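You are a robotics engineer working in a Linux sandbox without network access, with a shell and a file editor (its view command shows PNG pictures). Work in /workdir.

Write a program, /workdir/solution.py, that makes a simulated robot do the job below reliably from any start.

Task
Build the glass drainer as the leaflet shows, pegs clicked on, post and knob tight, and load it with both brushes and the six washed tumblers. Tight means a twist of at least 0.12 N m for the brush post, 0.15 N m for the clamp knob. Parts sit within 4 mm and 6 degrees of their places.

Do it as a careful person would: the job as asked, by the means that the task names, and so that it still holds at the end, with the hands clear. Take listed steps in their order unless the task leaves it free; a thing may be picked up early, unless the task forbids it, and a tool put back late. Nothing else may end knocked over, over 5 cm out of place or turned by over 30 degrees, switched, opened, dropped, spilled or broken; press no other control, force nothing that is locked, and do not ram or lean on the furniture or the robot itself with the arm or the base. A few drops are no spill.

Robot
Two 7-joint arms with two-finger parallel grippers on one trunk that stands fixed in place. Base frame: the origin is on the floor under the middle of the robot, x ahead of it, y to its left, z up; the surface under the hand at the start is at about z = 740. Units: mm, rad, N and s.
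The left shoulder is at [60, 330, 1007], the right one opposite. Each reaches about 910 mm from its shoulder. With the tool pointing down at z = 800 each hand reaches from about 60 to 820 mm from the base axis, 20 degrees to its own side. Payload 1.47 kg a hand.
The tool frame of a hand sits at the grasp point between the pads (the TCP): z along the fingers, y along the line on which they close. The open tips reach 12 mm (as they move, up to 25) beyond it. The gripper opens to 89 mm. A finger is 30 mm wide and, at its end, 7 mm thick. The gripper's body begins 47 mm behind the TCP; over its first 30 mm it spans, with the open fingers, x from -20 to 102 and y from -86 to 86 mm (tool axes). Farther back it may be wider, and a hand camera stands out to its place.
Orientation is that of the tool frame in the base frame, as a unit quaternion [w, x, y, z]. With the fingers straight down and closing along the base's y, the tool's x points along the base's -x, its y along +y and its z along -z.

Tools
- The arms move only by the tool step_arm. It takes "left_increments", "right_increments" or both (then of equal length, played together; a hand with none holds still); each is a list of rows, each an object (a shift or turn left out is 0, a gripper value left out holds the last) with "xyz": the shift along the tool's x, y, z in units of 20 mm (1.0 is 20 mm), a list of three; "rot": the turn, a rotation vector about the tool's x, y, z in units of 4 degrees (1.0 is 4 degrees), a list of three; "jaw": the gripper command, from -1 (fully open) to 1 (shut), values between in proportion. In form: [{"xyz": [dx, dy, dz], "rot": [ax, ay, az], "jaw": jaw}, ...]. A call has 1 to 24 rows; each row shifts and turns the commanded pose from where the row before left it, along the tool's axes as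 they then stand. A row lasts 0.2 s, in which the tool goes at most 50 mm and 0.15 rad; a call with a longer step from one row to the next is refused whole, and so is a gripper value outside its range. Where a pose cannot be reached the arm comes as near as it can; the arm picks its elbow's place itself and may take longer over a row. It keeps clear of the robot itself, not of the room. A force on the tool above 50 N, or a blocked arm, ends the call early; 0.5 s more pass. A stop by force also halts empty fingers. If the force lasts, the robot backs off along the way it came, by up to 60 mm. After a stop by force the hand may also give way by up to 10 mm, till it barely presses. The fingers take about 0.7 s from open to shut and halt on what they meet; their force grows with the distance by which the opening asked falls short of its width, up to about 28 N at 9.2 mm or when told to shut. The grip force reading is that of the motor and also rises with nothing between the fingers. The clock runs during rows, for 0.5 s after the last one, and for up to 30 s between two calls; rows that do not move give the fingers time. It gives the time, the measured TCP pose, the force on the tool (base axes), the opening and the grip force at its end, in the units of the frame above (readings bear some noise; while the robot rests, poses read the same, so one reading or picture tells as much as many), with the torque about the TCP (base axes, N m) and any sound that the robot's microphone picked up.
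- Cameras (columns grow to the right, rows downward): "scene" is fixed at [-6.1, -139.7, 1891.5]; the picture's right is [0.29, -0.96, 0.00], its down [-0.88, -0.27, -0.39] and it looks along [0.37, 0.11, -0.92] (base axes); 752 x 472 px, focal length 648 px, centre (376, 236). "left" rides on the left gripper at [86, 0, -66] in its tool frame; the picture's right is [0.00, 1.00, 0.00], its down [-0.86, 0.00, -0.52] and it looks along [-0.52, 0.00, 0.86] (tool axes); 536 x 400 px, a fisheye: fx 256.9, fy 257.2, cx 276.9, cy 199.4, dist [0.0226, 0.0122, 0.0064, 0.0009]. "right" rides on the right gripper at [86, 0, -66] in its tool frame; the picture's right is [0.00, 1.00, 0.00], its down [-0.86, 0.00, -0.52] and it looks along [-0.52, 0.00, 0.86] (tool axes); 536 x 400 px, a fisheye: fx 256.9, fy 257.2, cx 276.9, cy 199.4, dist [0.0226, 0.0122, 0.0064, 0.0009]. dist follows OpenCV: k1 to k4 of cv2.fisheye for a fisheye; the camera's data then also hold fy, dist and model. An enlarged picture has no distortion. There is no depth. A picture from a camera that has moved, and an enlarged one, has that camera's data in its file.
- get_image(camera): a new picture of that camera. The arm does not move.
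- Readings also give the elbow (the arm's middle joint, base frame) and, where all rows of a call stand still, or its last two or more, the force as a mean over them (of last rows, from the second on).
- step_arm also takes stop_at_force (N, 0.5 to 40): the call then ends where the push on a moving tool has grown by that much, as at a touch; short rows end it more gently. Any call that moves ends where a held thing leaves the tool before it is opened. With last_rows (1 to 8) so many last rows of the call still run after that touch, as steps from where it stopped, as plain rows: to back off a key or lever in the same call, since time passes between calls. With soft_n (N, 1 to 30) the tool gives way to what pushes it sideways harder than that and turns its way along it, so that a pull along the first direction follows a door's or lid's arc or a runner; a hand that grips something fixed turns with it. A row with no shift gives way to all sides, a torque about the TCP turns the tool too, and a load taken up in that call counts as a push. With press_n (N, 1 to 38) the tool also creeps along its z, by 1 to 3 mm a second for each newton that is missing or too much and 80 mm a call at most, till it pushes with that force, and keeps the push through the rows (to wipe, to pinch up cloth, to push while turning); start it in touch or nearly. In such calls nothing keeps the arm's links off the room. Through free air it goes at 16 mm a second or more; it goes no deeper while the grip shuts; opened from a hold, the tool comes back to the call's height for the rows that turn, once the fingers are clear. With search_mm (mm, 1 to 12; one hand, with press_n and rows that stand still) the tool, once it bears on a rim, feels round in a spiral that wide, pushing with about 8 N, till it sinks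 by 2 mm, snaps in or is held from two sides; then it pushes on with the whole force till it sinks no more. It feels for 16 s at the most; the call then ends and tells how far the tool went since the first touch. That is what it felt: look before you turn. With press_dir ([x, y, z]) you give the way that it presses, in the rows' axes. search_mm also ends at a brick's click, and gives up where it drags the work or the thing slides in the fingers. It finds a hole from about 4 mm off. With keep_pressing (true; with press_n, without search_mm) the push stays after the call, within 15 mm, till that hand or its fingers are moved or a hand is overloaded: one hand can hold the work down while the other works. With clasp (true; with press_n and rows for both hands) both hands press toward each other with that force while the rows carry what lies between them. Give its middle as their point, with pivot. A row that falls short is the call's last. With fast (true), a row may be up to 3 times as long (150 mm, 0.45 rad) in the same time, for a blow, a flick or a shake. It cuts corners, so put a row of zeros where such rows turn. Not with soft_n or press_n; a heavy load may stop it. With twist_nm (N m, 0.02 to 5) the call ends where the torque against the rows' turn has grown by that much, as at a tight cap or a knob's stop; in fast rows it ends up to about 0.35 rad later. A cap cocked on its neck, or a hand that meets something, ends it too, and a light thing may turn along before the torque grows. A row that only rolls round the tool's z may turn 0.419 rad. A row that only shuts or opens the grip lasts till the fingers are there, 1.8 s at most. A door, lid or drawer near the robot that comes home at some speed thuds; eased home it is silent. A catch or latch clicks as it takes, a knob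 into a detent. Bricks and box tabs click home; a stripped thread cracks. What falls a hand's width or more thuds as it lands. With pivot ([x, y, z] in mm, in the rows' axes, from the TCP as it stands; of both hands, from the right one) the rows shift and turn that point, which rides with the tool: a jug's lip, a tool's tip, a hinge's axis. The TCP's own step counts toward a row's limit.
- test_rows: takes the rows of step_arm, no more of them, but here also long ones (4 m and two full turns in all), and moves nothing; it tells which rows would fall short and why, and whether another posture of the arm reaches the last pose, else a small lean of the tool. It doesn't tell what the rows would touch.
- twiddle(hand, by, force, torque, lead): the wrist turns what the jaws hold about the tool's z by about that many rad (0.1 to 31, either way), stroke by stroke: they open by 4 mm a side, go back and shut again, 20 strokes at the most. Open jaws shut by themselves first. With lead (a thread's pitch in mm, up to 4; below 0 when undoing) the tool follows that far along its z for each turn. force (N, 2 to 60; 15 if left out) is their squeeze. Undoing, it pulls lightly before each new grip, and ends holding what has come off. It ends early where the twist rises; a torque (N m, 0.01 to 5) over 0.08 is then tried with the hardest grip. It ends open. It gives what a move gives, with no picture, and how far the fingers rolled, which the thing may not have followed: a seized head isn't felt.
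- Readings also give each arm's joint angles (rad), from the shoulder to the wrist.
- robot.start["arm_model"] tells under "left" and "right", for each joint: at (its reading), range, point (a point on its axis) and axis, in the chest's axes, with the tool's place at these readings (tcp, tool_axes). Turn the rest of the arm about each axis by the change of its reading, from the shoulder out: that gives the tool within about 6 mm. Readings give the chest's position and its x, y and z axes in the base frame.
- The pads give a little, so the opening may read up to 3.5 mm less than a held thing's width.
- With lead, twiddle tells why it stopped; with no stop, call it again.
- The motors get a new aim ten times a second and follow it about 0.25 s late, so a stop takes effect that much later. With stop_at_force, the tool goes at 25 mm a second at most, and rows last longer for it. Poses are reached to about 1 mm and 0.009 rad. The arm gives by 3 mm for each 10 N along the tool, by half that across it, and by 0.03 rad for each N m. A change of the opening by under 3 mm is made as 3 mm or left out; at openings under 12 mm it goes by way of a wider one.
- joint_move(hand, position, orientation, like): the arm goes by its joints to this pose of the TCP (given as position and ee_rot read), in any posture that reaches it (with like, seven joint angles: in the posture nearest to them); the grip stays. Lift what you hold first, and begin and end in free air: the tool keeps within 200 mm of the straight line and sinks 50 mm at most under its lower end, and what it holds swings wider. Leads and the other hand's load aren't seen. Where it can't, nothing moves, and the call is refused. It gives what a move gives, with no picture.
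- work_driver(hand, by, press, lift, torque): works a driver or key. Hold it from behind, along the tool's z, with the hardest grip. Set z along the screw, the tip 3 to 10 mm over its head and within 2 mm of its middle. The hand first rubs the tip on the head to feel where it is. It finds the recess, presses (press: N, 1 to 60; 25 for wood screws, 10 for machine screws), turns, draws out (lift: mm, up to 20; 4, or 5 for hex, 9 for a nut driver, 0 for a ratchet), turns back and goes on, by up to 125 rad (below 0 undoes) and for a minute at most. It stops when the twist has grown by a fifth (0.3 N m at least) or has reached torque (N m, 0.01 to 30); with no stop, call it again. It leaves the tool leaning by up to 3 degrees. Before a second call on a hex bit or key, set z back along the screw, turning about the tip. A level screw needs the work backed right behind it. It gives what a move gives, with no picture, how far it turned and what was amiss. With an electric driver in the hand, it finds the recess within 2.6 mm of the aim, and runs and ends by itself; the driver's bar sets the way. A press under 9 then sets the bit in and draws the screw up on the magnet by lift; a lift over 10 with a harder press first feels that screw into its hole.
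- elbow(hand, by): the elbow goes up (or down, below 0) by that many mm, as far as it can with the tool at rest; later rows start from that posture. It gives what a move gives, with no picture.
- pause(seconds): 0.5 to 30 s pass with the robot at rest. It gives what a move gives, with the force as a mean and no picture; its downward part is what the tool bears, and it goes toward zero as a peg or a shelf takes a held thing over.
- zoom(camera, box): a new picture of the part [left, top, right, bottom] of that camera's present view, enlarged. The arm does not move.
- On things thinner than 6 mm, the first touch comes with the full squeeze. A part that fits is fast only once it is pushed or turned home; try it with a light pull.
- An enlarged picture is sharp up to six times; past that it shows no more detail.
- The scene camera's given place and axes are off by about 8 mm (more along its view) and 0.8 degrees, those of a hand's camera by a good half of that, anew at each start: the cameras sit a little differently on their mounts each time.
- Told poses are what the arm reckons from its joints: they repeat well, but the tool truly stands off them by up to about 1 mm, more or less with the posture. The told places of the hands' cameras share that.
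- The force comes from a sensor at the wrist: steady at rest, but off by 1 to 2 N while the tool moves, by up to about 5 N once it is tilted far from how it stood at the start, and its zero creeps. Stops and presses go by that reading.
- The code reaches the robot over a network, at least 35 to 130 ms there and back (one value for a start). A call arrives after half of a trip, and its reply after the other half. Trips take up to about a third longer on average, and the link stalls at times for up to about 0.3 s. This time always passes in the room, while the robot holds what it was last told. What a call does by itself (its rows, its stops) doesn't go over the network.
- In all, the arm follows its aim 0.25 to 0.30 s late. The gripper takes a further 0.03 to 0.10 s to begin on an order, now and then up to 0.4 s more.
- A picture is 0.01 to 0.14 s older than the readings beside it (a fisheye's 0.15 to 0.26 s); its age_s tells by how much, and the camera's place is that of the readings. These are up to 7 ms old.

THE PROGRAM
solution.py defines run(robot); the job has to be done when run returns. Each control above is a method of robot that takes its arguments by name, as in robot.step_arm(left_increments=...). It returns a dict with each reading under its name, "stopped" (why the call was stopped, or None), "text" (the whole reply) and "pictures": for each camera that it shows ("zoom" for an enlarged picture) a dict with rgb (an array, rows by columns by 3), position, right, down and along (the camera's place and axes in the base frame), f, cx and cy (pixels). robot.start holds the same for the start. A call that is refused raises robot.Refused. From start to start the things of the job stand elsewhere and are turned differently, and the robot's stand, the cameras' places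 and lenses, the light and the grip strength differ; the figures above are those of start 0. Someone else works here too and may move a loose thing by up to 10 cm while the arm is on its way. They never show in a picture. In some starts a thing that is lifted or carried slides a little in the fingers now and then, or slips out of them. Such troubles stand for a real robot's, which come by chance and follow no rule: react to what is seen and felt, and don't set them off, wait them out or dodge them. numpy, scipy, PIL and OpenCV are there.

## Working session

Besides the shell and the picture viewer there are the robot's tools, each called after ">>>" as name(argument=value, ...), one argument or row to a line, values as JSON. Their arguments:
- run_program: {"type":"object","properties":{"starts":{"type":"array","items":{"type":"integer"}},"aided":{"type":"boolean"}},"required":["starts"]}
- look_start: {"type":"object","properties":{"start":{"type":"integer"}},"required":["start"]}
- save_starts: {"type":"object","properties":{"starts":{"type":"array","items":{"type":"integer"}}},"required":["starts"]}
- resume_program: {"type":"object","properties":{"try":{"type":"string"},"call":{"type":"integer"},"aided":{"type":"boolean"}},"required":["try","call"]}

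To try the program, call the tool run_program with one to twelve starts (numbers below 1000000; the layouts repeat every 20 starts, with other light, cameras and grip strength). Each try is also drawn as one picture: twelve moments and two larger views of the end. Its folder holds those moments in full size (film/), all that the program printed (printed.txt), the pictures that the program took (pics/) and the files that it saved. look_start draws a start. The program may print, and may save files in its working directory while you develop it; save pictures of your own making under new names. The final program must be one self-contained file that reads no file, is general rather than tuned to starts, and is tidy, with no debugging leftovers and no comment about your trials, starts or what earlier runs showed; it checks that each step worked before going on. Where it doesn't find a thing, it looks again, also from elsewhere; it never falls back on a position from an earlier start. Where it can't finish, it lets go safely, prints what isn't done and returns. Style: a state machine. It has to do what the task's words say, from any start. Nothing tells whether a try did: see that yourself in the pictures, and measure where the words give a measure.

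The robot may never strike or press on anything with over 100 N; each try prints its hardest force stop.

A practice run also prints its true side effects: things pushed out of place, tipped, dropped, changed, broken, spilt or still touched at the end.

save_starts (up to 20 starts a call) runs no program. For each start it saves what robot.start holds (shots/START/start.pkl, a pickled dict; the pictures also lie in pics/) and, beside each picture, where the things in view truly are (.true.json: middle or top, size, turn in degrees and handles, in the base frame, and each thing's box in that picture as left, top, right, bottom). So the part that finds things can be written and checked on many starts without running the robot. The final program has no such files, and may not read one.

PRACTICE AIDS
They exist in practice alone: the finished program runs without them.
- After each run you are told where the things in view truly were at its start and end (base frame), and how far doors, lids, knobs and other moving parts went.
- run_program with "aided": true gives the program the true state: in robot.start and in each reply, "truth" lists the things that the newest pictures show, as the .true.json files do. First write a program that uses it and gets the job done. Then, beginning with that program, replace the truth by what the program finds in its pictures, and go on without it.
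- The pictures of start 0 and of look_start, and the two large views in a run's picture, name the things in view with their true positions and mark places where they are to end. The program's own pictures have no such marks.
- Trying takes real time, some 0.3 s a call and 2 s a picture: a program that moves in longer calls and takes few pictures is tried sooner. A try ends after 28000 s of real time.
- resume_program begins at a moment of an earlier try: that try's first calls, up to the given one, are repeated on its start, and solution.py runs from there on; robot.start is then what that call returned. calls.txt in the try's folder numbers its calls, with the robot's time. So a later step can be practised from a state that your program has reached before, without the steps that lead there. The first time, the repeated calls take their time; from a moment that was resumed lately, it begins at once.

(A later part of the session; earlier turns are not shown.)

```bash
cd /workdir; wc -l src/*.py dev/*; cat src/a_geometry.py src/b_motion.py
```

```text
    88 src/a_geometry.py
   209 src/b_motion.py
   278 src/c_vision.py
   193 src/d_parts.py
   134 src/e_finding.py
    40 src/f_calibration.py
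   183 src/g_scene.py
   344 src/h_hand.py
   264 src/j_job.py
     1 dev/all20.sh
    42 dev/base0.py
    68 dev/base1.py
     6 dev/build.sh
   174 dev/cal4.pkl
   588 dev/cal5_0.pkl
   689 dev/cal5_20.pkl
    17 dev/e1.py
    26 dev/e2.py
    21 dev/e3.py
    22 dev/e4.py
    26 dev/e5.py
    28 dev/e6.py
    22 dev/e7.py
     4 dev/ed.py
    47 dev/fake.py
    42 dev/geo.py
    33 dev/kin0.py
     6 dev/lg.py
    33 dev/lib.py
    26 dev/m6.py
    59 dev/m_cal.py
    18 dev/m_chk.py
    37 dev/m_fing.py
    51 dev/m_parts.py
    29 dev/m_tray.py
    17 dev/m_tray2.py
    25 dev/m_tray3.py
    87 dev/meas.py
     2 dev/mk.sh
     5 dev/q1.py
    29 dev/rec.py
    10 dev/t.py
    20 dev/t1.py
    25 dev/t2.py
    21 dev/t3.py
    38 dev/t4.py
    11 dev/t5.py
     4 dev/t6.py
    13 dev/t7.py
    11 dev/t8.py
    72 dev/tail.py
   419 dev/tray0.pkl
     8 dev/v.py
    36 dev/x1.py
    20 dev/x2.py
    24 dev/x3.py
    20 dev/x4.py
    22 dev/xh.py
  4787 total
import copy
from collections import Counter
from functools import cached_property, lru_cache

import cv2
import numpy as np
from scipy import fft, ndimage
from scipy.spatial.transform import Rotation

DEG = np.pi / 180
X, Y, Z = np.eye(3)


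# --------------------------------------------------------------------------- geometry

def unit(v):
    v = np.asarray(v, float)
    return v / np.maximum(np.linalg.norm(v, axis=-1, keepdims=True), 1e-12)


def norm(v):
    return float(np.linalg.norm(v))


def turn(vector):
    return cv2.Rodrigues(np.asarray(vector, float))[0]


def turn_vector(matrix):
    return Rotation.from_matrix(matrix).as_rotvec()


def swing(a, b):
    """The shortest rotation vector that takes direction a to direction b."""
    axis = np.cross(a, b)
    if norm(axis) < 1e-9 and a @ b < 0:
        return np.pi * unit(np.cross(a, X if abs(a[0]) < 0.9 else Y))
    return unit(axis) * np.arctan2(norm(axis), a @ b)


def heading(angle):
    return np.array([np.cos(angle), np.sin(angle), 0.0])


def bearing(v):
    return np.arctan2(v[1], v[0])


def wrap(angle):
    return (angle + np.pi) % (2 * np.pi) - np.pi


def flat(v):
    return np.array([v[0], v[1], 0.0])


def level(v, z):
    return np.array([v[0], v[1], z])


def downward(side, pitch=0.0):
    """Tool axes with the camera on the side of that bearing; pitch swings the fingers toward the camera's side."""
    return turn(Z * side) @ np.diag([1.0, -1.0, -1.0]) @ turn(Y * pitch)


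class Pose:
    def __init__(self, p=(0, 0, 0), R=np.eye(3)):
        self.p, self.R = np.array(p, float), np.array(R, float)

    def __matmul__(self, other):
        return Pose(self.p + self.R @ other.p, self.R @ other.R)

    def __call__(self, points):
        return np.asarray(points, float) @ self.R.T + self.p

    def inverse(self):
        return Pose(-self.R.T @ self.p, self.R.T)

    def shifted(self, v):
        return Pose(self.p + v, self.R)

    def at_height(self, z):
        return Pose(level(self.p, z), self.R)

    @property
    def axis(self):
        return self.R[:, 2]


# --------------------------------------------------------------------------- arms

ROW_MM, ROW_RAD, ROWS_PER_CALL = 46.0, 0.14, 24
FULL_OPENING = 89.0


class Setback(Exception):
    """A step did not work out; the state machine looks again and retries."""


class Chain:
    """Kinematics of one arm, used to foresee what it can reach."""

    def __init__(self, model, chest):
        self.zero = np.array(model["at"])
        self.points = chest(model["point"])
        self.axes = unit(model["axis"]) @ chest.R.T
        self.tool = chest @ Pose(model["tcp"], np.array(model["tool_axes"]).T)
        self.low, self.high = np.array(model["range"]).T
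        self.roll_sense = np.sign(self.axes[6] @ self.tool.axis)

    def forward(self, joints):
        R, t = np.eye(3), np.zeros(3)
        points, axes = np.empty((7, 3)), np.empty((7, 3))
        for i in range(7):
            points[i], axes[i] = R @ self.points[i] + t, R @ self.axes[i]
            R = R @ turn(self.axes[i] * (joints[i] - self.zero[i]))
            t = points[i] - R @ self.points[i]
        return Pose(t, R) @ self.tool, points, axes

    def solve(self, joints, goal, rounds=6):
        """Least joint motion toward the goal; returns the joints and how far short they stay (mm)."""
        for i in range(rounds + 1):
            pose, points, axes = self.forward(joints)
            error = np.r_[(goal.p - pose.p) / 300, turn_vector(goal.R @ pose.R.T)]
            if i == rounds or norm(error) < 1e-3:
                break
            J = np.vstack([np.cross(axes, pose.p - points).T / 300, axes.T])
            step = J.T @ np.linalg.solve(J @ J.T + 2e-4 * np.eye(6), error)
            joints = joints + step * min(1.0, 0.6 / np.abs(step).max())
        return joints, 300 * norm(error)

    def slack(self, joints):
        """How far (rad) the posture is from a joint's end and from the stretched arm."""
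        return min((joints - self.low).min(), (self.high - joints).min(), joints[3] - 0.45)

    def follow(self, joints, poses):
        """The joints along a path and the least slack on it (below 0: not feasible)."""
        track, least = [], np.inf
        for pose in poses:
            joints, short = self.solve(joints, pose)
            track.append(joints)
            least = min(least, self.slack(joints) if short < 2 else -1.0)
        return track, least

    def spheres(self, joints):
        """Upper arm, forearm and wrist as centres and radii."""
        shoulder, _, elbow, _, wrist, _, flange = self.forward(joints)[1]
        centres = np.vstack([np.linspace(shoulder, elbow, 4), np.linspace(elbow, wrist, 7)[1:], (wrist + flange) / 2])
        return centres, np.r_[np.full(9, 60.0), 72, 55]


def line(start, goal, winding=0, step=ROW_MM, turn_step=ROW_RAD, ease=True):
    """Poses along a straight move; winding adds whole turns about the tool's own axis."""
    tilt = swing(start.axis, goal.axis)
    rest = (turn(tilt) @ start.R).T @ goal.R
    roll = np.arctan2(rest[1, 0], rest[0, 0]) + 2 * np.pi * winding
    length = max(norm(goal.p - start.p) / step, np.hypot(norm(tilt), roll) / turn_step)
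    weights = np.ones(max(1, int(np.ceil(length))))
    if ease and length > 0.5:
        weights = np.r_[0.4, np.ones(max(1, int(np.ceil(length - 1.1)))), 0.5, 0.2]
    return [Pose(start.p + t * (goal.p - start.p), turn(t * tilt) @ start.R @ turn(t * roll * Z))
            for t in np.cumsum(weights) / weights.sum()]


def rows_along(start, poses):
    rows = []
    for pose in poses:
        step = start.inverse() @ pose
        rows.append({"xyz": (step.p / 20).tolist(), "rot": (turn_vector(step.R) / (4 * DEG)).tolist()})
        start = pose
    return rows


def jaw_for(opening):
    return float(np.clip(1 - 2 * opening / FULL_OPENING, -1, 1))


class Link:
    """The line to the robot; keeps the newest readings."""

    def __init__(self, robot):
        self.robot, self.readings, self.moved = robot, robot.start, True

    def call(self, name, **arguments):
        try:
            reply = getattr(self.robot, name)(**arguments)
        except self.robot.Refused as refusal:
            raise Setback(f"{name} was refused: {refusal}")
        if "left_position" in reply:
            self.readings, self.moved = reply, name != "pause"
        return reply

    def settle(self):
        if self.moved:
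            self.call("pause", seconds=0.7)


class Arm:
    def __init__(self, link, name):
        start = link.robot.start
        self.link, self.name = link, name
        self.side = 1 if name == "left" else -1
        self.chain = Chain(start["arm_model"][name], Pose(start["chest position"], np.array(start["chest axes"]).T))
        self.shoulder = self.chain.points[0]
        self.aim = self.pose

    def reading(self, key):
        return np.array(self.link.readings[f"{self.name}_{key}"], float)

    @property
    def pose(self):
        w, x, y, z = self.reading("ee_rot")
        return Pose(self.reading("position"), Rotation.from_quat([x, y, z, w]).as_matrix())

    @property
    def joints(self):
        return self.reading("joint angles")

    @property
    def opening(self):
        return float(self.reading("width"))

    def posture(self, pose):
        """Elbow-up joints for a pose and their slack."""
        out = flat(pose.p - 200 * pose.axis - self.shoulder)
        roll = wrap(bearing(pose.R[:, 1]) + np.pi / 2 - bearing(out))
        seed = np.array([-self.side * bearing(out), (norm(out) - 400) / 330, 0, 1.9, 0, 1.2, self.side * roll])
        joints, short = self.chain.solve(seed, pose, rounds=14)
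        joints[6] = wrap(joints[6])
        return joints, self.chain.slack(joints) if short < 2 else -short

    def route(self, start, joints, goal, **pace):
        """The straight move to the goal, wound the way the wrist can go: poses, joints and slack."""
        poses = line(start, goal, **pace)
        track, slack = self.chain.follow(joints, poses)
        if abs(track[-1][6]) > np.pi:
            poses = line(start, goal, -int(np.sign(track[-1][6] * self.chain.roll_sense)), **pace)
            track, slack = self.chain.follow(joints, poses)
        return poses, track, slack

    def play(self, poses, opening=None, still=0, **options):
        return play_together(self.link, {self: poses}, {self: opening}, still, **options)

    def go(self, poses, opening=None):
        """Plays a path through free air."""
        reply = self.play(poses, opening)
        if ended_early(reply):
            raise Setback(f"the {self.name} arm did not get there: {reply['stopped'] or 'out of reach'}")

    def move(self, goal, opening=None, step=ROW_MM):
        self.go(line(self.aim, goal, step=step), opening)

    def feel_along(self, shift, force=4.0, step=3.0):
        """Goes slowly until it meets something; returns how much of the way is left."""
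        goal = self.aim.shifted(shift)
        self.play(line(self.aim, goal, step=step, ease=False), stop_at_force=force)
        return (goal.p - self.pose.p) @ unit(shift)

    def press_down(self, force, **options):
        return self.play([], still=8, press_n=force, press_dir=(self.aim.R.T @ -Z).tolist(), **options)

    def grip(self, opening):
        self.link.call("step_arm", **{self.name + "_increments": [{"jaw": jaw_for(opening)}]})
        return self.opening

    def unwind(self, pose):
        """Go by the joints to the elbow-up posture."""
        x, y, z, w = Rotation.from_matrix(pose.R).as_quat()
        self.link.call("joint_move", hand=self.name, position=pose.p.tolist(), orientation=[w, x, y, z],
                       like=self.posture(pose)[0].tolist())
        self.aim = pose if norm(self.pose.p - pose.p) < 2 else self.pose


def ended_early(reply):
    return bool(reply["stopped"]) or "out of reach" in reply["text"]


def play_together(link, paths, openings=None, still=0, **options):
    """Plays the arms' paths at once; ends at the first call that is stopped or falls short."""
    count = max(len(poses) for poses in paths.values()) + still
    paths = {arm: poses + [poses[-1] if poses else arm.aim] * (count - len(poses)) for arm, poses in paths.items()}
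    for first in range(0, count, ROWS_PER_CALL):
        arguments = {}
        for arm, poses in paths.items():
            part = poses[first:first + ROWS_PER_CALL]
            rows = rows_along(arm.aim, part)
            if openings and openings.get(arm) is not None:
                rows[0]["jaw"] = jaw_for(openings[arm])
            arguments[arm.name + "_increments"] = rows
        reply = link.call("step_arm", **arguments, **options)
        ended = ended_early(reply)
        for arm, poses in paths.items():
            arm.aim = arm.pose if ended or "press_n" in options else poses[first:first + ROWS_PER_CALL][-1]
        if ended:
            break
    return reply
```

```bash
cd /workdir; cat src/j_job.py
```

```text
# --------------------------------------------------------------------------- the job

SURVEY_VIEWS = ((350, 290, 1080, 0, 3), (480, 220, 1080, 0, 35), (700, 380, 1070, 20, 32), (430, 500, 1060, 80, 20))
TRAY_VIEWS = ((80, 0), (-80, 10))
WIDE_BOX = (120, 20, 434, 334)
TORQUES = {POST: 0.2, KNOB: 0.22}
TABLE_HEIGHT = 740.0
MOST_SETBACKS, MOST_TAKES = 25, 70


class Job:
    """A state machine: each state is a method that returns the next state, or raises Setback."""

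    def __init__(self, robot):
        self.link = Link(robot)
        self.hands = [Hand(self.link, name) for name in ("left", "right")]
        self.scene = Scene(TABLE_HEIGHT)
        self.planner = Planner(self.scene, self.hands)
        self.hand, self.slot, self.take, self.goal = self.hands[0], None, None, None
        self.setbacks = self.takes = self.surveys = self.misses = 0

    def run(self):
        state = self.survey
        while state:
            try:
                state = state()
            except Setback as setback:
                print(f"setback in {state.__name__}: {setback}")
                self.setbacks += 1
                state = None if state == self.finish else self.recover if self.setbacks < MOST_SETBACKS else self.finish
        missing = Counter(slot.kind.name for slot in self.scene.slots if not slot.filled)
        print("not done: " + ", ".join(f"{count} x {name}" for name, count in missing.items()) if missing else "done")

    # ---- moves that several states use

    def travel(self, hand, goal, opening=None):
        try:
            hand.go(self.planner.path(hand, goal, max(opening or 0, hand.opening)), opening)
        except Setback:
            if not hand.load or hand.holds:
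                self.planner.spoilt.append((hand, goal))
            raise

    def park(self, hand):
        if norm(hand.aim.p - hand.home.p) > 5:
            self.travel(hand, hand.home)
        if np.abs(hand.joints - hand.posture(hand.home)[0]).max() > 0.4:
            hand.unwind(hand.home)

    def views(self, hand, target, distance):
        """Pictures of the target, from one side after another."""
        side = bearing(hand.aim.R[:, 0])
        for more in (0, 100, -100, 180):
            pose = self.planner.viewpoint(hand, target, distance, side + more * DEG, 10 * DEG)
            if pose:
                self.travel(hand, pose, FULL_OPENING)
                yield hand.snap()

    def look_round(self):
        """Pictures of the whole table by both hands, from somewhat other places each time."""
        pictures, aside = [], 30 * np.sin(2.0 * self.surveys)
        self.surveys += 1
        for hand in self.hands:
            self.park(hand)
        for x, y, z, side, pitch in SURVEY_VIEWS:
            paths = {hand: line(hand.aim, Pose([x, hand.side * (y + aside), z], downward(hand.side * side * DEG, pitch * DEG)))
                     for hand in self.hands}
            play_together(self.link, paths, dict.fromkeys(self.hands, FULL_OPENING))
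            pictures += [hand.snap() for hand in self.hands]
        play_together(self.link, {hand: line(hand.aim, hand.home) for hand in self.hands})
        return pictures

    def calibrate(self, pictures):
        """Finds how the cameras sit and where the tray is; returns the close pictures of it."""
        for hand in self.hands:
            hand.eye.learn_table([picture for picture in pictures if picture.eye is hand.eye][1])
        rough, close, trays = self.scene.spot_tray([copy_of(picture) for picture in pictures]), [], []
        for hand in self.hands:
            own = []
            for side, pitch in TRAY_VIEWS:
                self.travel(hand, self.planner.viewpoint(hand, rough.p, 400, hand.side * side * DEG, pitch * DEG) or hand.aim)
                own.append(hand.snap(WIDE_BOX))
            self.park(hand)
            tray, support = calibrate(own, rough)
            if support < 0.7:
                raise Setback(f"the {hand.name} camera does not make out the tray and the fingers")
            close, trays = close + own, trays + [tray]
        self.scene.adopt_tray(Pose((trays[0].p + trays[1].p) / 2, trays[0].R), close)
        return close

    def sees_in_place(self, slot, picture):
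        """Whether the picture shows the part in its slot."""
        scene = self.scene
        if not scene.track_tray([copy_of(picture)]):
            return False
        seat = scene.seat(slot)
        pose, support = fit_pose(slot.kind, seat, [picture], 4)
        askew = abs(wrap(bearing(pose.R[:, 0]) - bearing(seat.R[:, 0]))) if slot.kind is PLATE else 0
        return support > 0.35 and norm(pose.p - seat.p) < 3.5 and askew < 3.5 * DEG

    # ---- states

    def survey(self):
        pictures = self.look_round()
        if self.scene.tray:
            self.scene.refind_tray(pictures)
        else:
            pictures += self.calibrate(pictures)
        self.scene.take_stock(pictures)
        wanted = sum(not slot.filled for slot in self.scene.slots)
        if len(self.scene.loose) < wanted and self.misses < 2:
            self.misses += 1
            return self.survey
        self.misses = 0
        return self.choose

    def choose(self):
        self.slot = next((slot for slot in self.scene.slots if not slot.filled), None)
        self.takes += 1
        if not self.slot or self.takes > MOST_TAKES:
            return self.finish
        self.take, self.goal = self.planner.plan(self.slot)
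        if self.take.hand is not self.hand or abs(self.hand.joints[2]) > 0.7:
            self.park(self.hand)
        self.hand = self.take.hand
        return self.approach

    def approach(self):
        """Hovers over the part and looks whether it is still there."""
        hand, take, thing = self.hand, self.take, self.take.thing
        self.travel(hand, take.pose.shifted(rise_over(thing, take.pose) * Z), take.opening)
        pose, support = fit_pose(thing.kind, thing.pose, [hand.snap()], 6)
        if support < 0.45:
            return self.relocate
        thing.pose = pose
        self.scene.note_rails(thing)
        return self.pick

    def pick(self):
        hand, take, thing = self.hand, self.take, self.take.thing
        rise = rise_over(thing, take.pose)
        hand.move(take.pose.shifted((rise - HOVER / 2) * Z))
        touched = hand.feel_along((HOVER / 2 - rise) * Z, step=5) > 2.5
        if touched or abs(hand.grip(0) - take.grip.width) > 3.5:
            print(f"missed the {thing.kind.name}")
            hand.grip(take.opening)
            hand.move(hand.aim.shifted(rise * Z))
            return self.relocate
        self.scene.loose.remove(thing)
        hand.load, hand.load_width = Thing(thing.kind, hand.pose.inverse() @ thing.pose), hand.opening
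        return self.carry

    def relocate(self):
        """Looks for a part that is not where it was, in the neighbourhood first."""
        scene, thing = self.scene, self.take.thing
        print(f"looking for the {thing.kind.name} again")
        scene.loose = [other for other in scene.loose if other is not thing]
        for picture, _ in zip(self.views(self.hand, thing.middle, 300), range(2)):
            found = scene.search([picture], {thing.kind: 1}, scene.loose + scene.fitted + scene.blocks,
                                 thing.pose.p - 160, thing.pose.p + 160, 3)
            if found and found[0].support > 0.45:
                scene.loose += found
                return self.choose
        return self.survey

    def carry(self):
        """Brings the load over its goal and measures there how it lies in the fingers."""
        hand, goal = self.hand, self.goal
        self.travel(hand, goal.pose(hand.load.pose).shifted(goal.approach * Z))
        before = hand.load.pose
        hand.look_at_load()
        if not hand.holds:
            raise Setback(f"the {hand.load.kind.name} has slipped out")
        askew = hand.load.kind in TORQUES and norm(flat(hand.load.middle)) > 1.5
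        if goal.slot and askew or norm(swing(before.axis, hand.load.pose.axis)) > 2.5 * DEG:
            self.goal = self.planner.new_goal(hand, self.slot, goal.slot and not askew)
            return self.carry
        return self.insert if goal.slot else self.set_down

    def set_down(self):
        hand, kind = self.hand, self.hand.load.kind
        pose = self.goal.pose(hand.load.pose)
        hand.move(pose.shifted(8 * Z))
        if hand.feel_along(-10 * Z, force=3) > 7 or not hand.holds:
            raise Setback(f"the {kind.name} did not reach the table")
        thing = self.scene.settled(kind, hand.pose @ hand.load.pose)
        self.let_go(hand.load_width + SPREAD, thing)
        self.scene.loose.append(thing)
        return self.choose

    def let_go(self, opening, thing):
        hand = self.hand
        hand.grip(opening)
        hand.load = None
        hand.move(hand.aim.shifted(rise_over(thing, hand.aim) * Z), step=25)

    def insert(self):
        """Lines the load up with its slot as the camera sees it now, and lowers it in."""
        hand, slot, scene = self.hand, self.slot, self.scene
        picture, before = hand.snap(), scene.seat(slot)
        picture.hide(hand.carried.skin)
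        if not scene.track_tray([picture]):
            raise Setback("the tray is not where it was")
        self.goal.part = scene.seat(slot) @ before.inverse() @ self.goal.part
        seated = self.goal.pose(hand.load.pose)
        hand.move(seated.shifted((slot.depth + 5) * Z), step=15)
        gap = hand.feel_along(-(slot.depth + 9) * Z) - 4
        if gap > slot.catch:
            hand.press_down(8, search_mm=4)
            gap = hand.pose.p[2] - seated.p[2]
        if gap > slot.catch or not hand.holds:
            raise Setback(f"the {slot.kind.name} did not go in")
        return self.click if slot.kind is PEG else self.tighten if slot.kind in TORQUES else self.release

    def click(self):
        for options in ({}, {"search_mm": 4}):
            if "snap" in self.hand.press_down(30, **options)["text"]:
                return self.release
        raise Setback("the peg did not click")

    def tighten(self):
        hand, kind = self.hand, self.slot.kind
        for _ in range(4):
            if hand.twist(20, TORQUES[kind]) and hand.twist(1, TORQUES[kind]):
                return self.release
        hand.grip(0)
        raise Setback(f"the {kind.name} does not get tight")

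    def release(self):
        hand, slot = self.hand, self.slot
        self.let_go(hand.load_width + LET_GO, Thing(slot.kind, self.scene.seat(slot)))
        slot.filled = True
        return self.check

    def check(self):
        hand, slot = self.hand, self.slot
        if any(self.sees_in_place(slot, picture) for picture in self.views(hand, self.scene.seat(slot).p, 300)):
            print(f"{slot.kind.name} is in place")
            return self.choose
        slot.filled = False
        raise Setback(f"the {slot.kind.name} is not seen in its place")

    def recover(self):
        """Sets down what is still held, frees the hand and has another look at everything."""
        hand = self.hand
        hand.aim = hand.pose
        if hand.holds:
            hand.feel_along(12 * Z, force=6)
            self.goal = self.planner.new_goal(hand, self.slot, False)
            return self.carry
        if hand.load:
            hand.grip(hand.load_width + LET_GO)
            hand.load = None
        return self.survey

    def finish(self):
        for hand in self.hands:
            self.park(hand)


def run(robot):
    Job(robot).run()
```

```bash
cd /workdir; cat src/h_hand.py
```

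```text
# --------------------------------------------------------------------------- hands

IN_GRIP = (6, 6, 0.5, 0.7, 0.7, 6)
THREAD_LEAD = 1.25


@lru_cache(maxsize=None)
def hand_points(opening):
    """Points over the hand and the margin that each is given; the finger ends are known best."""
    boxes = hand_boxes(opening)
    parts = [box_points(box, 10 if box[2, 1] > 0 else 15) for box in boxes]
    return np.vstack(parts), np.concatenate([np.full(len(part), 0.0 if box[2, 1] > 0 else 4.0)
                                             for part, box in zip(parts, boxes)])


class Hand(Arm):
    """An arm with its camera and its load: a Thing whose pose is in the tool frame."""

    def __init__(self, link, name):
        super().__init__(link, name)
        data = link.robot.start["pictures"][name]
        self.eye = Eye(data, self.pose)
        self.lens = Picture(data, self.eye, self.pose.p, self.opening)
        self.load, self.load_width = None, 0.0
        self.home = Pose([330, 500 * self.side, 1060], downward(30 * DEG * self.side))

    def snap(self, box=None):
        self.link.settle()
        if box is None:
            data = self.link.call("get_image", camera=self.name)["pictures"][self.name]
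        else:
            data = self.link.call("zoom", camera=self.name, box=[int(edge) for edge in box])["pictures"]["zoom"]
        picture = Picture(data, self.eye, self.pose.p, self.opening)
        self.aim = picture.tool
        return picture

    def close_up(self, points):
        """An enlarged picture of these points, which are given in the tool frame."""
        pixels = self.lens.project(self.eye.mount.inverse()(points))
        half = min(np.ptp(pixels, axis=0).max() / 2 + 25, 150)
        middle = np.clip((pixels.min(0) + pixels.max(0)) / 2, half, self.lens.size - half)
        return self.snap(np.r_[middle - half, middle + half])

    @property
    def holds(self):
        return self.load is not None and abs(self.opening - self.load_width) < 4

    @property
    def carried(self):
        return Thing(self.load.kind, self.aim @ self.load.pose)

    def look_at_load(self):
        """Measures how the load lies between the fingers now; it may have slid or swung."""
        picture, kind = self.close_up(self.load.skin), self.load.kind
        pads = picture.tool @ Pose((tip_reach(self.opening) - 10) * Z, np.array([X, Z, -Y]).T)
        for error in (3, 9, 18):
            pose, support = fit_pose(kind, picture.tool @ self.load.pose, [picture], error, IN_GRIP, pads)
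            if support > 0.55:
                self.load.pose = picture.tool.inverse() @ pose
                return True
        return False

    def twist(self, angle, torque):
        """Screws on by up to that angle; tells whether the torque was reached."""
        reply = self.link.call("twiddle", hand=self.name, by=angle, torque=torque, lead=THREAD_LEAD, force=20)
        self.aim = self.pose
        return "rose to the torque" in reply["text"]


# --------------------------------------------------------------------------- planning

NEVER = np.inf
HOVER, TRAVEL_GAP = 25.0, 18.0
SPREAD, LET_GO = 22.0, 14.0
MOST_LEAN = 63 * DEG
EASY = 100


def lean_of(pose):
    return np.arccos(np.clip(-pose.axis[2], -1, 1))


def awkwardness(hand, points):
    """How far (mm) the points lie outside the ring round the shoulder in which the arm works freely."""
    return np.maximum(np.abs(np.linalg.norm((points - hand.shoulder)[..., :2], axis=-1) - 465) - 115, 0)


def raises(kind, grip):
    """Whether a part can be stood on the table from this grip."""
    return abs(grip.pitch) - kind.lean < MOST_LEAN


def cheapest(options):
    return min(options, key=lambda option: option[0], default=(NEVER, None))


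class Take:
    """A way for one hand to take one thing."""

    def __init__(self, hand, thing, grip, pose):
        self.hand, self.thing, self.grip = hand, thing, grip
        self.held = pose.inverse() @ thing.pose
        self.opening = grip.width + SPREAD

    @property
    def pose(self):
        return self.thing.pose @ self.held.inverse()


class Goal:
    """Where the tool lets go of its load: in a slot or, with none, on the table."""

    def __init__(self, pose, held, slot=None):
        self.part, self.slot = pose @ held, slot
        self.approach = HOVER + (slot.depth if slot else 0)

    def pose(self, held):
        return self.part @ held.inverse()


def rise_over(thing, pose):
    """How far a hand at this pose has to rise to have its finger tips over the thing."""
    return thing.skin[:, 2].max() + HOVER - pose(25 * Z)[2] + 15 * np.sin(lean_of(pose))


class Planner:
    """Chooses hands, grips, places and paths that are in reach and keep clear of everything."""

    def __init__(self, scene, hands):
        self.scene, self.hands, self.spoilt = scene, hands, []
        self.things, self.robot = [], {}

    def refresh(self):
        self.things = self.scene.things
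        for hand, other in zip(self.hands, self.hands[::-1]):
            centres, radii = other.chain.spheres(other.posture(other.home)[0])
            bases = [level(arm.shoulder, z) for arm in self.hands for z in (780, 860, 940)]
            self.robot[hand] = np.vstack([centres, other.home(-70 * Z), bases]), np.r_[radii, 115, np.full(6, 75)]

    def gaps(self, hand, points, margins):
        """The room between some spheres and the table, the robot and each thing."""
        low, high = points.min(0), points.max(0)
        centres, radii = self.robot[hand]
        near = np.linalg.norm(np.clip(centres, low, high) - centres, axis=1) < radii + margins.max() + 30
        gaps = [(points[:, 2] - margins).min() - self.scene.table,
                (np.linalg.norm(points - centres[near, None], axis=2) - radii[near, None] - margins).min(initial=NEVER)]
        for thing in self.things:
            near = norm(np.clip(thing.pose.p, low, high) - thing.pose.p) < thing.kind.shape.reach + margins.max() + 30
            gaps.append((thing.distance(points) - margins).min() if near else NEVER)
        return np.array(gaps)

    def arm_gaps(self, hand, joints):
        centres, radii = hand.chain.spheres(joints)
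        return self.gaps(hand, centres[4:], radii[4:])

    def rate(self, hand, pose, opening, rise):
        """The cost of having the hand at this pose and of going straight up from it."""
        if norm(pose(-200 * Z) - hand.shoulder) > 790:
            return NEVER
        points, margins = hand_points(round(opening))
        gaps = self.gaps(hand, pose(points), margins)
        if gaps.min() < 1.2:
            return NEVER
        joints, slack = hand.posture(pose)
        if slack > 0.1:
            slack = min(slack, hand.chain.follow(joints, [pose.shifted(rise * Z)])[1])
        if slack < 0.1:
            return NEVER
        gaps = np.min([gaps, self.arm_gaps(hand, joints), self.gaps(hand, pose(points) + rise / 2 * Z, margins)], axis=0)
        if gaps.min() < 1.2:
            return NEVER
        spoilt = sum(who is hand and norm(bad.p - pose.p) < 80 and norm(turn_vector(bad.R.T @ pose.R)) < 0.5
                     for who, bad in self.spoilt)
        return ((np.maximum(22 - gaps, 0) ** 2).sum() / 12 + 80 * max(0.55 - slack, 0) + 2 * abs(joints[6])
                + 4 * abs(joints[4]) + 0.4 * lean_of(pose) / DEG + 0.1 * awkwardness(hand, pose.p) + 60 * spoilt)

    def grasp(self, thing, grip, spin):
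        """The tool's pose for a grip, drawn back so that the finger tips stay off the ground."""
        pose = thing.pose @ spin @ grip.pose
        if lean_of(pose) > MOST_LEAN or abs(pose.R[2, 1]) > 0.3:
            return None
        lowest = min(pose(hand_points(round(width))[0][hand_points(round(width))[1] == 0])[:, 2].min()
                     for width in (grip.width, grip.width + SPREAD))
        back = max(0, self.scene.ground(thing.middle) + 2 - lowest) / -pose.axis[2]
        return pose.shifted(-back * pose.axis) if back < grip.bite - 1 else None

    def take(self, hand, thing, grip):
        """The cost and the best way of taking the thing with that hand and grip."""
        poses = [self.grasp(thing, grip, spin) for spin in thing.kind.spins]
        cost, pose = cheapest((self.rate(hand, pose, grip.width + SPREAD, rise_over(thing, pose)), pose)
                              for pose in poses if pose)
        return cost, pose and Take(hand, thing, grip, pose)

    def takes(self, thing, grips):
        takes = [self.take(hand, thing, grip) for hand in self.hands for grip in grips]
        return sorted([option for option in takes if option[0] < NEVER], key=lambda option: option[0])

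    def into_slot(self, hand, held, width, slot):
        """The cost and goal of fitting a part that is held like this."""
        poses = [self.scene.seat(slot) @ spin @ held.inverse() for spin in slot.kind.spins]
        cost, pose = cheapest((self.rate(hand, pose, width + LET_GO, slot.depth + HOVER), pose)
                              for pose in poses if lean_of(pose) < slot.kind.tilt + 2.5 * DEG)
        return cost, pose and Goal(pose, held, slot)

    def finish_costs(self, slot):
        """What it costs each hand to fit a part that it finds standing."""
        plain = [grip for grip in slot.kind.grips if 0 <= grip.pitch <= min(slot.kind.tilt, 31 * DEG)]
        return {hand: min(self.into_slot(hand, grip.pose.inverse(), grip.width, slot)[0] for grip in plain)
                for hand in self.hands}

    def free_spots(self, thing, room, onward):
        """Places on the table with that much room, best first; onward gives each hand's cost of going on from one."""
        cells = Chart([], self.scene.table, TABLE_LOW, TABLE_HIGH, 35).cells.reshape(-1, 3)
        cells = cells[self.scene.open_ground(cells) & (self.scene.inset(cells) > room + 30)]
        free = np.min([other.distance(cells + z * Z) for other in self.things if other is not thing for z in (10, 30)], axis=0)
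        costs = np.min([cost + 0.4 * awkwardness(hand, cells) for hand, cost in onward.items()], axis=0)
        costs += 0.02 * np.linalg.norm(cells - thing.pose.p, axis=1) + 0.4 * np.maximum(room + 55 - free, 0)
        return [(costs[i], cells[i]) for i in np.argsort(costs) if free[i] > room + 20 and costs[i] < NEVER]

    def onto_table(self, hand, thing, held, width, finish, standing):
        """The cost and goal of setting a part down, standing or lying, where it is better to be had."""
        kind, pitch = thing.kind, np.arctan2(held.axis[0], -held.axis[2])
        tip = np.clip(pitch, -kind.lean, kind.lean) if standing else np.sign(pitch) * np.arccos(kind.rests[-1].axis[2])
        if abs(pitch - tip) > MOST_LEAN or not standing and kind.rests[-1].axis[2] > 0.9:
            return NEVER, None
        skin = held(kind.shape.skin) @ downward(0, pitch - tip).T
        middle = (skin.min(0) + skin.max(0)) / 2
        offset, room = -level(middle, skin[:, 2].min()), np.hypot(*(skin - middle).T[:2]).max()
        onward = {other: cost + 12 * (other is not hand) for other, cost in finish.items()} if standing else {hand: 0}
        options = []
        for cost, spot in self.free_spots(thing, room, onward)[:90]:
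            if len(options) == 3:
                break
            poses = [Pose(spot + turn(side * Z) @ offset, downward(side, pitch - tip)) for side in np.arange(0, 360, 20) * DEG]
            rated = [(self.rate(hand, pose, width + SPREAD, 2 * HOVER), pose) for pose in poses]
            if not standing:
                rated = [(here + self.raising_cost(hand, self.scene.settled(kind, pose @ held)), pose)
                         for here, pose in rated if here < NEVER]
            here, pose = cheapest(rated)
            if here < NEVER:
                options.append((cost + here, Goal(pose, held)))
        return cheapest(options)

    def raising_cost(self, hand, thing):
        return min(self.take(hand, thing, grip)[0] for grip in thing.kind.grips if raises(thing.kind, grip))

    def direct(self, thing, slot):
        """The cheapest take that leads straight into the slot; pitched grips are tried as far as they may be cheaper."""
        best = NEVER, None, None
        for grip in thing.kind.grips:
            if abs(grip.pitch) <= thing.kind.tilt and best[0] > 15 + abs(grip.pitch) / DEG:
                for cost, take in self.takes(thing, [grip]):
                    more, goal = self.into_slot(take.hand, take.held, grip.width, slot)
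                    best = cheapest([best, (cost + more, take, goal)])
        return best

    def staged(self, thing, finish, standing):
        """The cheapest take that leads to a better place on the table."""
        options = []
        grips = [grip for grip in thing.kind.grips if raises(thing.kind, grip) or not standing]
        for cost, take in self.takes(thing, grips):
            if len(options) < 2:
                more, goal = self.onto_table(take.hand, thing, take.held, take.grip.width, finish, standing)
                options += [(cost + more, take, goal)] if goal else []
        return cheapest(options)

    def plan(self, slot):
        """The take and the goal that bring a part into the slot, or else nearer to it."""
        self.refresh()
        things = [thing for thing in self.scene.loose if thing.kind is slot.kind]
        things.sort(key=lambda thing: min(awkwardness(hand, thing.pose.p) + 0.1 * norm(thing.pose.p - hand.shoulder)
                                          for hand in self.hands) - 1000 * thing.upright)
        best = NEVER, None
        for thing in things:
            best = cheapest([best, self.direct(thing, slot)])
            if best[0] < EASY:
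                return best[1:]
        finish = self.finish_costs(slot)
        for standing in (True, False):
            for thing in things if standing or best[0] == NEVER else ():
                cost, *option = self.staged(thing, finish, standing)
                best = cheapest([best, (cost + 30, *option)])
                if best[0] < 2 * EASY:
                    return best[1:]
        if best[0] == NEVER:
            raise Setback(f"no {slot.kind.name} is to be had")
        return best[1:]

    def new_goal(self, hand, slot, fit):
        """Where to go with the load as it is held now; fit tells whether it may go into the slot."""
        self.refresh()
        held, width = hand.load.pose, hand.load_width
        goal = self.into_slot(hand, held, width, slot)[1] if fit else None
        for standing in (True, False):
            goal = goal or self.onto_table(hand, hand.carried, held, width, self.finish_costs(slot), standing)[1]
        if not goal:
            raise Setback(f"there is no place for the {slot.kind.name}")
        return goal

    def viewpoint(self, hand, target, distance, side, pitch=0.0):
        """A pose that looks at the target, swung toward the shoulder as far as the reach needs."""
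        self.refresh()
        R = downward(side, pitch)
        away = -R @ (hand.eye.told.R @ [0, -0.14, 0.99] * distance + hand.eye.told.p)
        for angle in range(0, 50, 10):
            swung = turn(angle * DEG * unit(np.cross(Z, hand.shoulder - target)))
            pose = Pose(target + swung @ away, swung @ R)
            if self.rate(hand, pose, FULL_OPENING, 0) < 45:
                return pose
        return None

    def path(self, hand, goal, opening):
        """The lowest way to the goal that keeps the hand, its load and the arm clear: up, across and down."""
        self.refresh()
        points, margins = hand_points(round(opening))
        if hand.load:
            points, margins = np.vstack([points, hand.load.skin]), np.r_[margins, np.zeros(len(hand.load.skin))]
        between = (hand.aim.p + goal.p) / 2
        inner = Pose(level(hand.shoulder + 430 * unit(flat(between - hand.shoulder)), 0), downward(bearing(goal.R[:, 1]) + np.pi / 2))
        for rise in (40, 65, 90, 115, 140, 165, 195, 230, 285):
            for stops in ((hand.aim, goal), (hand.aim, inner, goal)):
                stops = [pose.shifted(max(0, self.scene.table + rise - pose(points)[:, 2].min()) * Z) for pose in stops]
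                poses = self.tour(hand, stops, goal, points, margins)
                if poses:
                    return poses
        raise Setback(f"there is no way for the {hand.name} hand")

    def tour(self, hand, stops, goal, points, margins):
        """The poses through the stops, or None; only the climb to the first and the descent from the last may be tight."""
        poses, joints, across = [], hand.joints, []
        for leg, (start, end) in enumerate(zip([hand.aim] + stops, stops + [goal])):
            if norm(end.p - start.p) > 0.1 or norm(end.R - start.R) > 1e-3:
                route, track, slack = hand.route(start, joints, end, step=36 if hand.load else ROW_MM)
                if slack < min(0.05, hand.chain.slack(hand.joints) - 0.02):
                    return None
                across += zip([start] + route, route, track) if 0 < leg < len(stops) else []
                poses, joints = poses + route + [end], track[-1]
        for before, after, joints in across:
            gaps = [self.gaps(hand, cloud, margins) for cloud in (before(points), (before(points) + after(points)) / 2)]
            if min(np.min(gaps), self.arm_gaps(hand, joints).min() + 6) < TRAVEL_GAP:
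                return None
        return poses or [goal]
```

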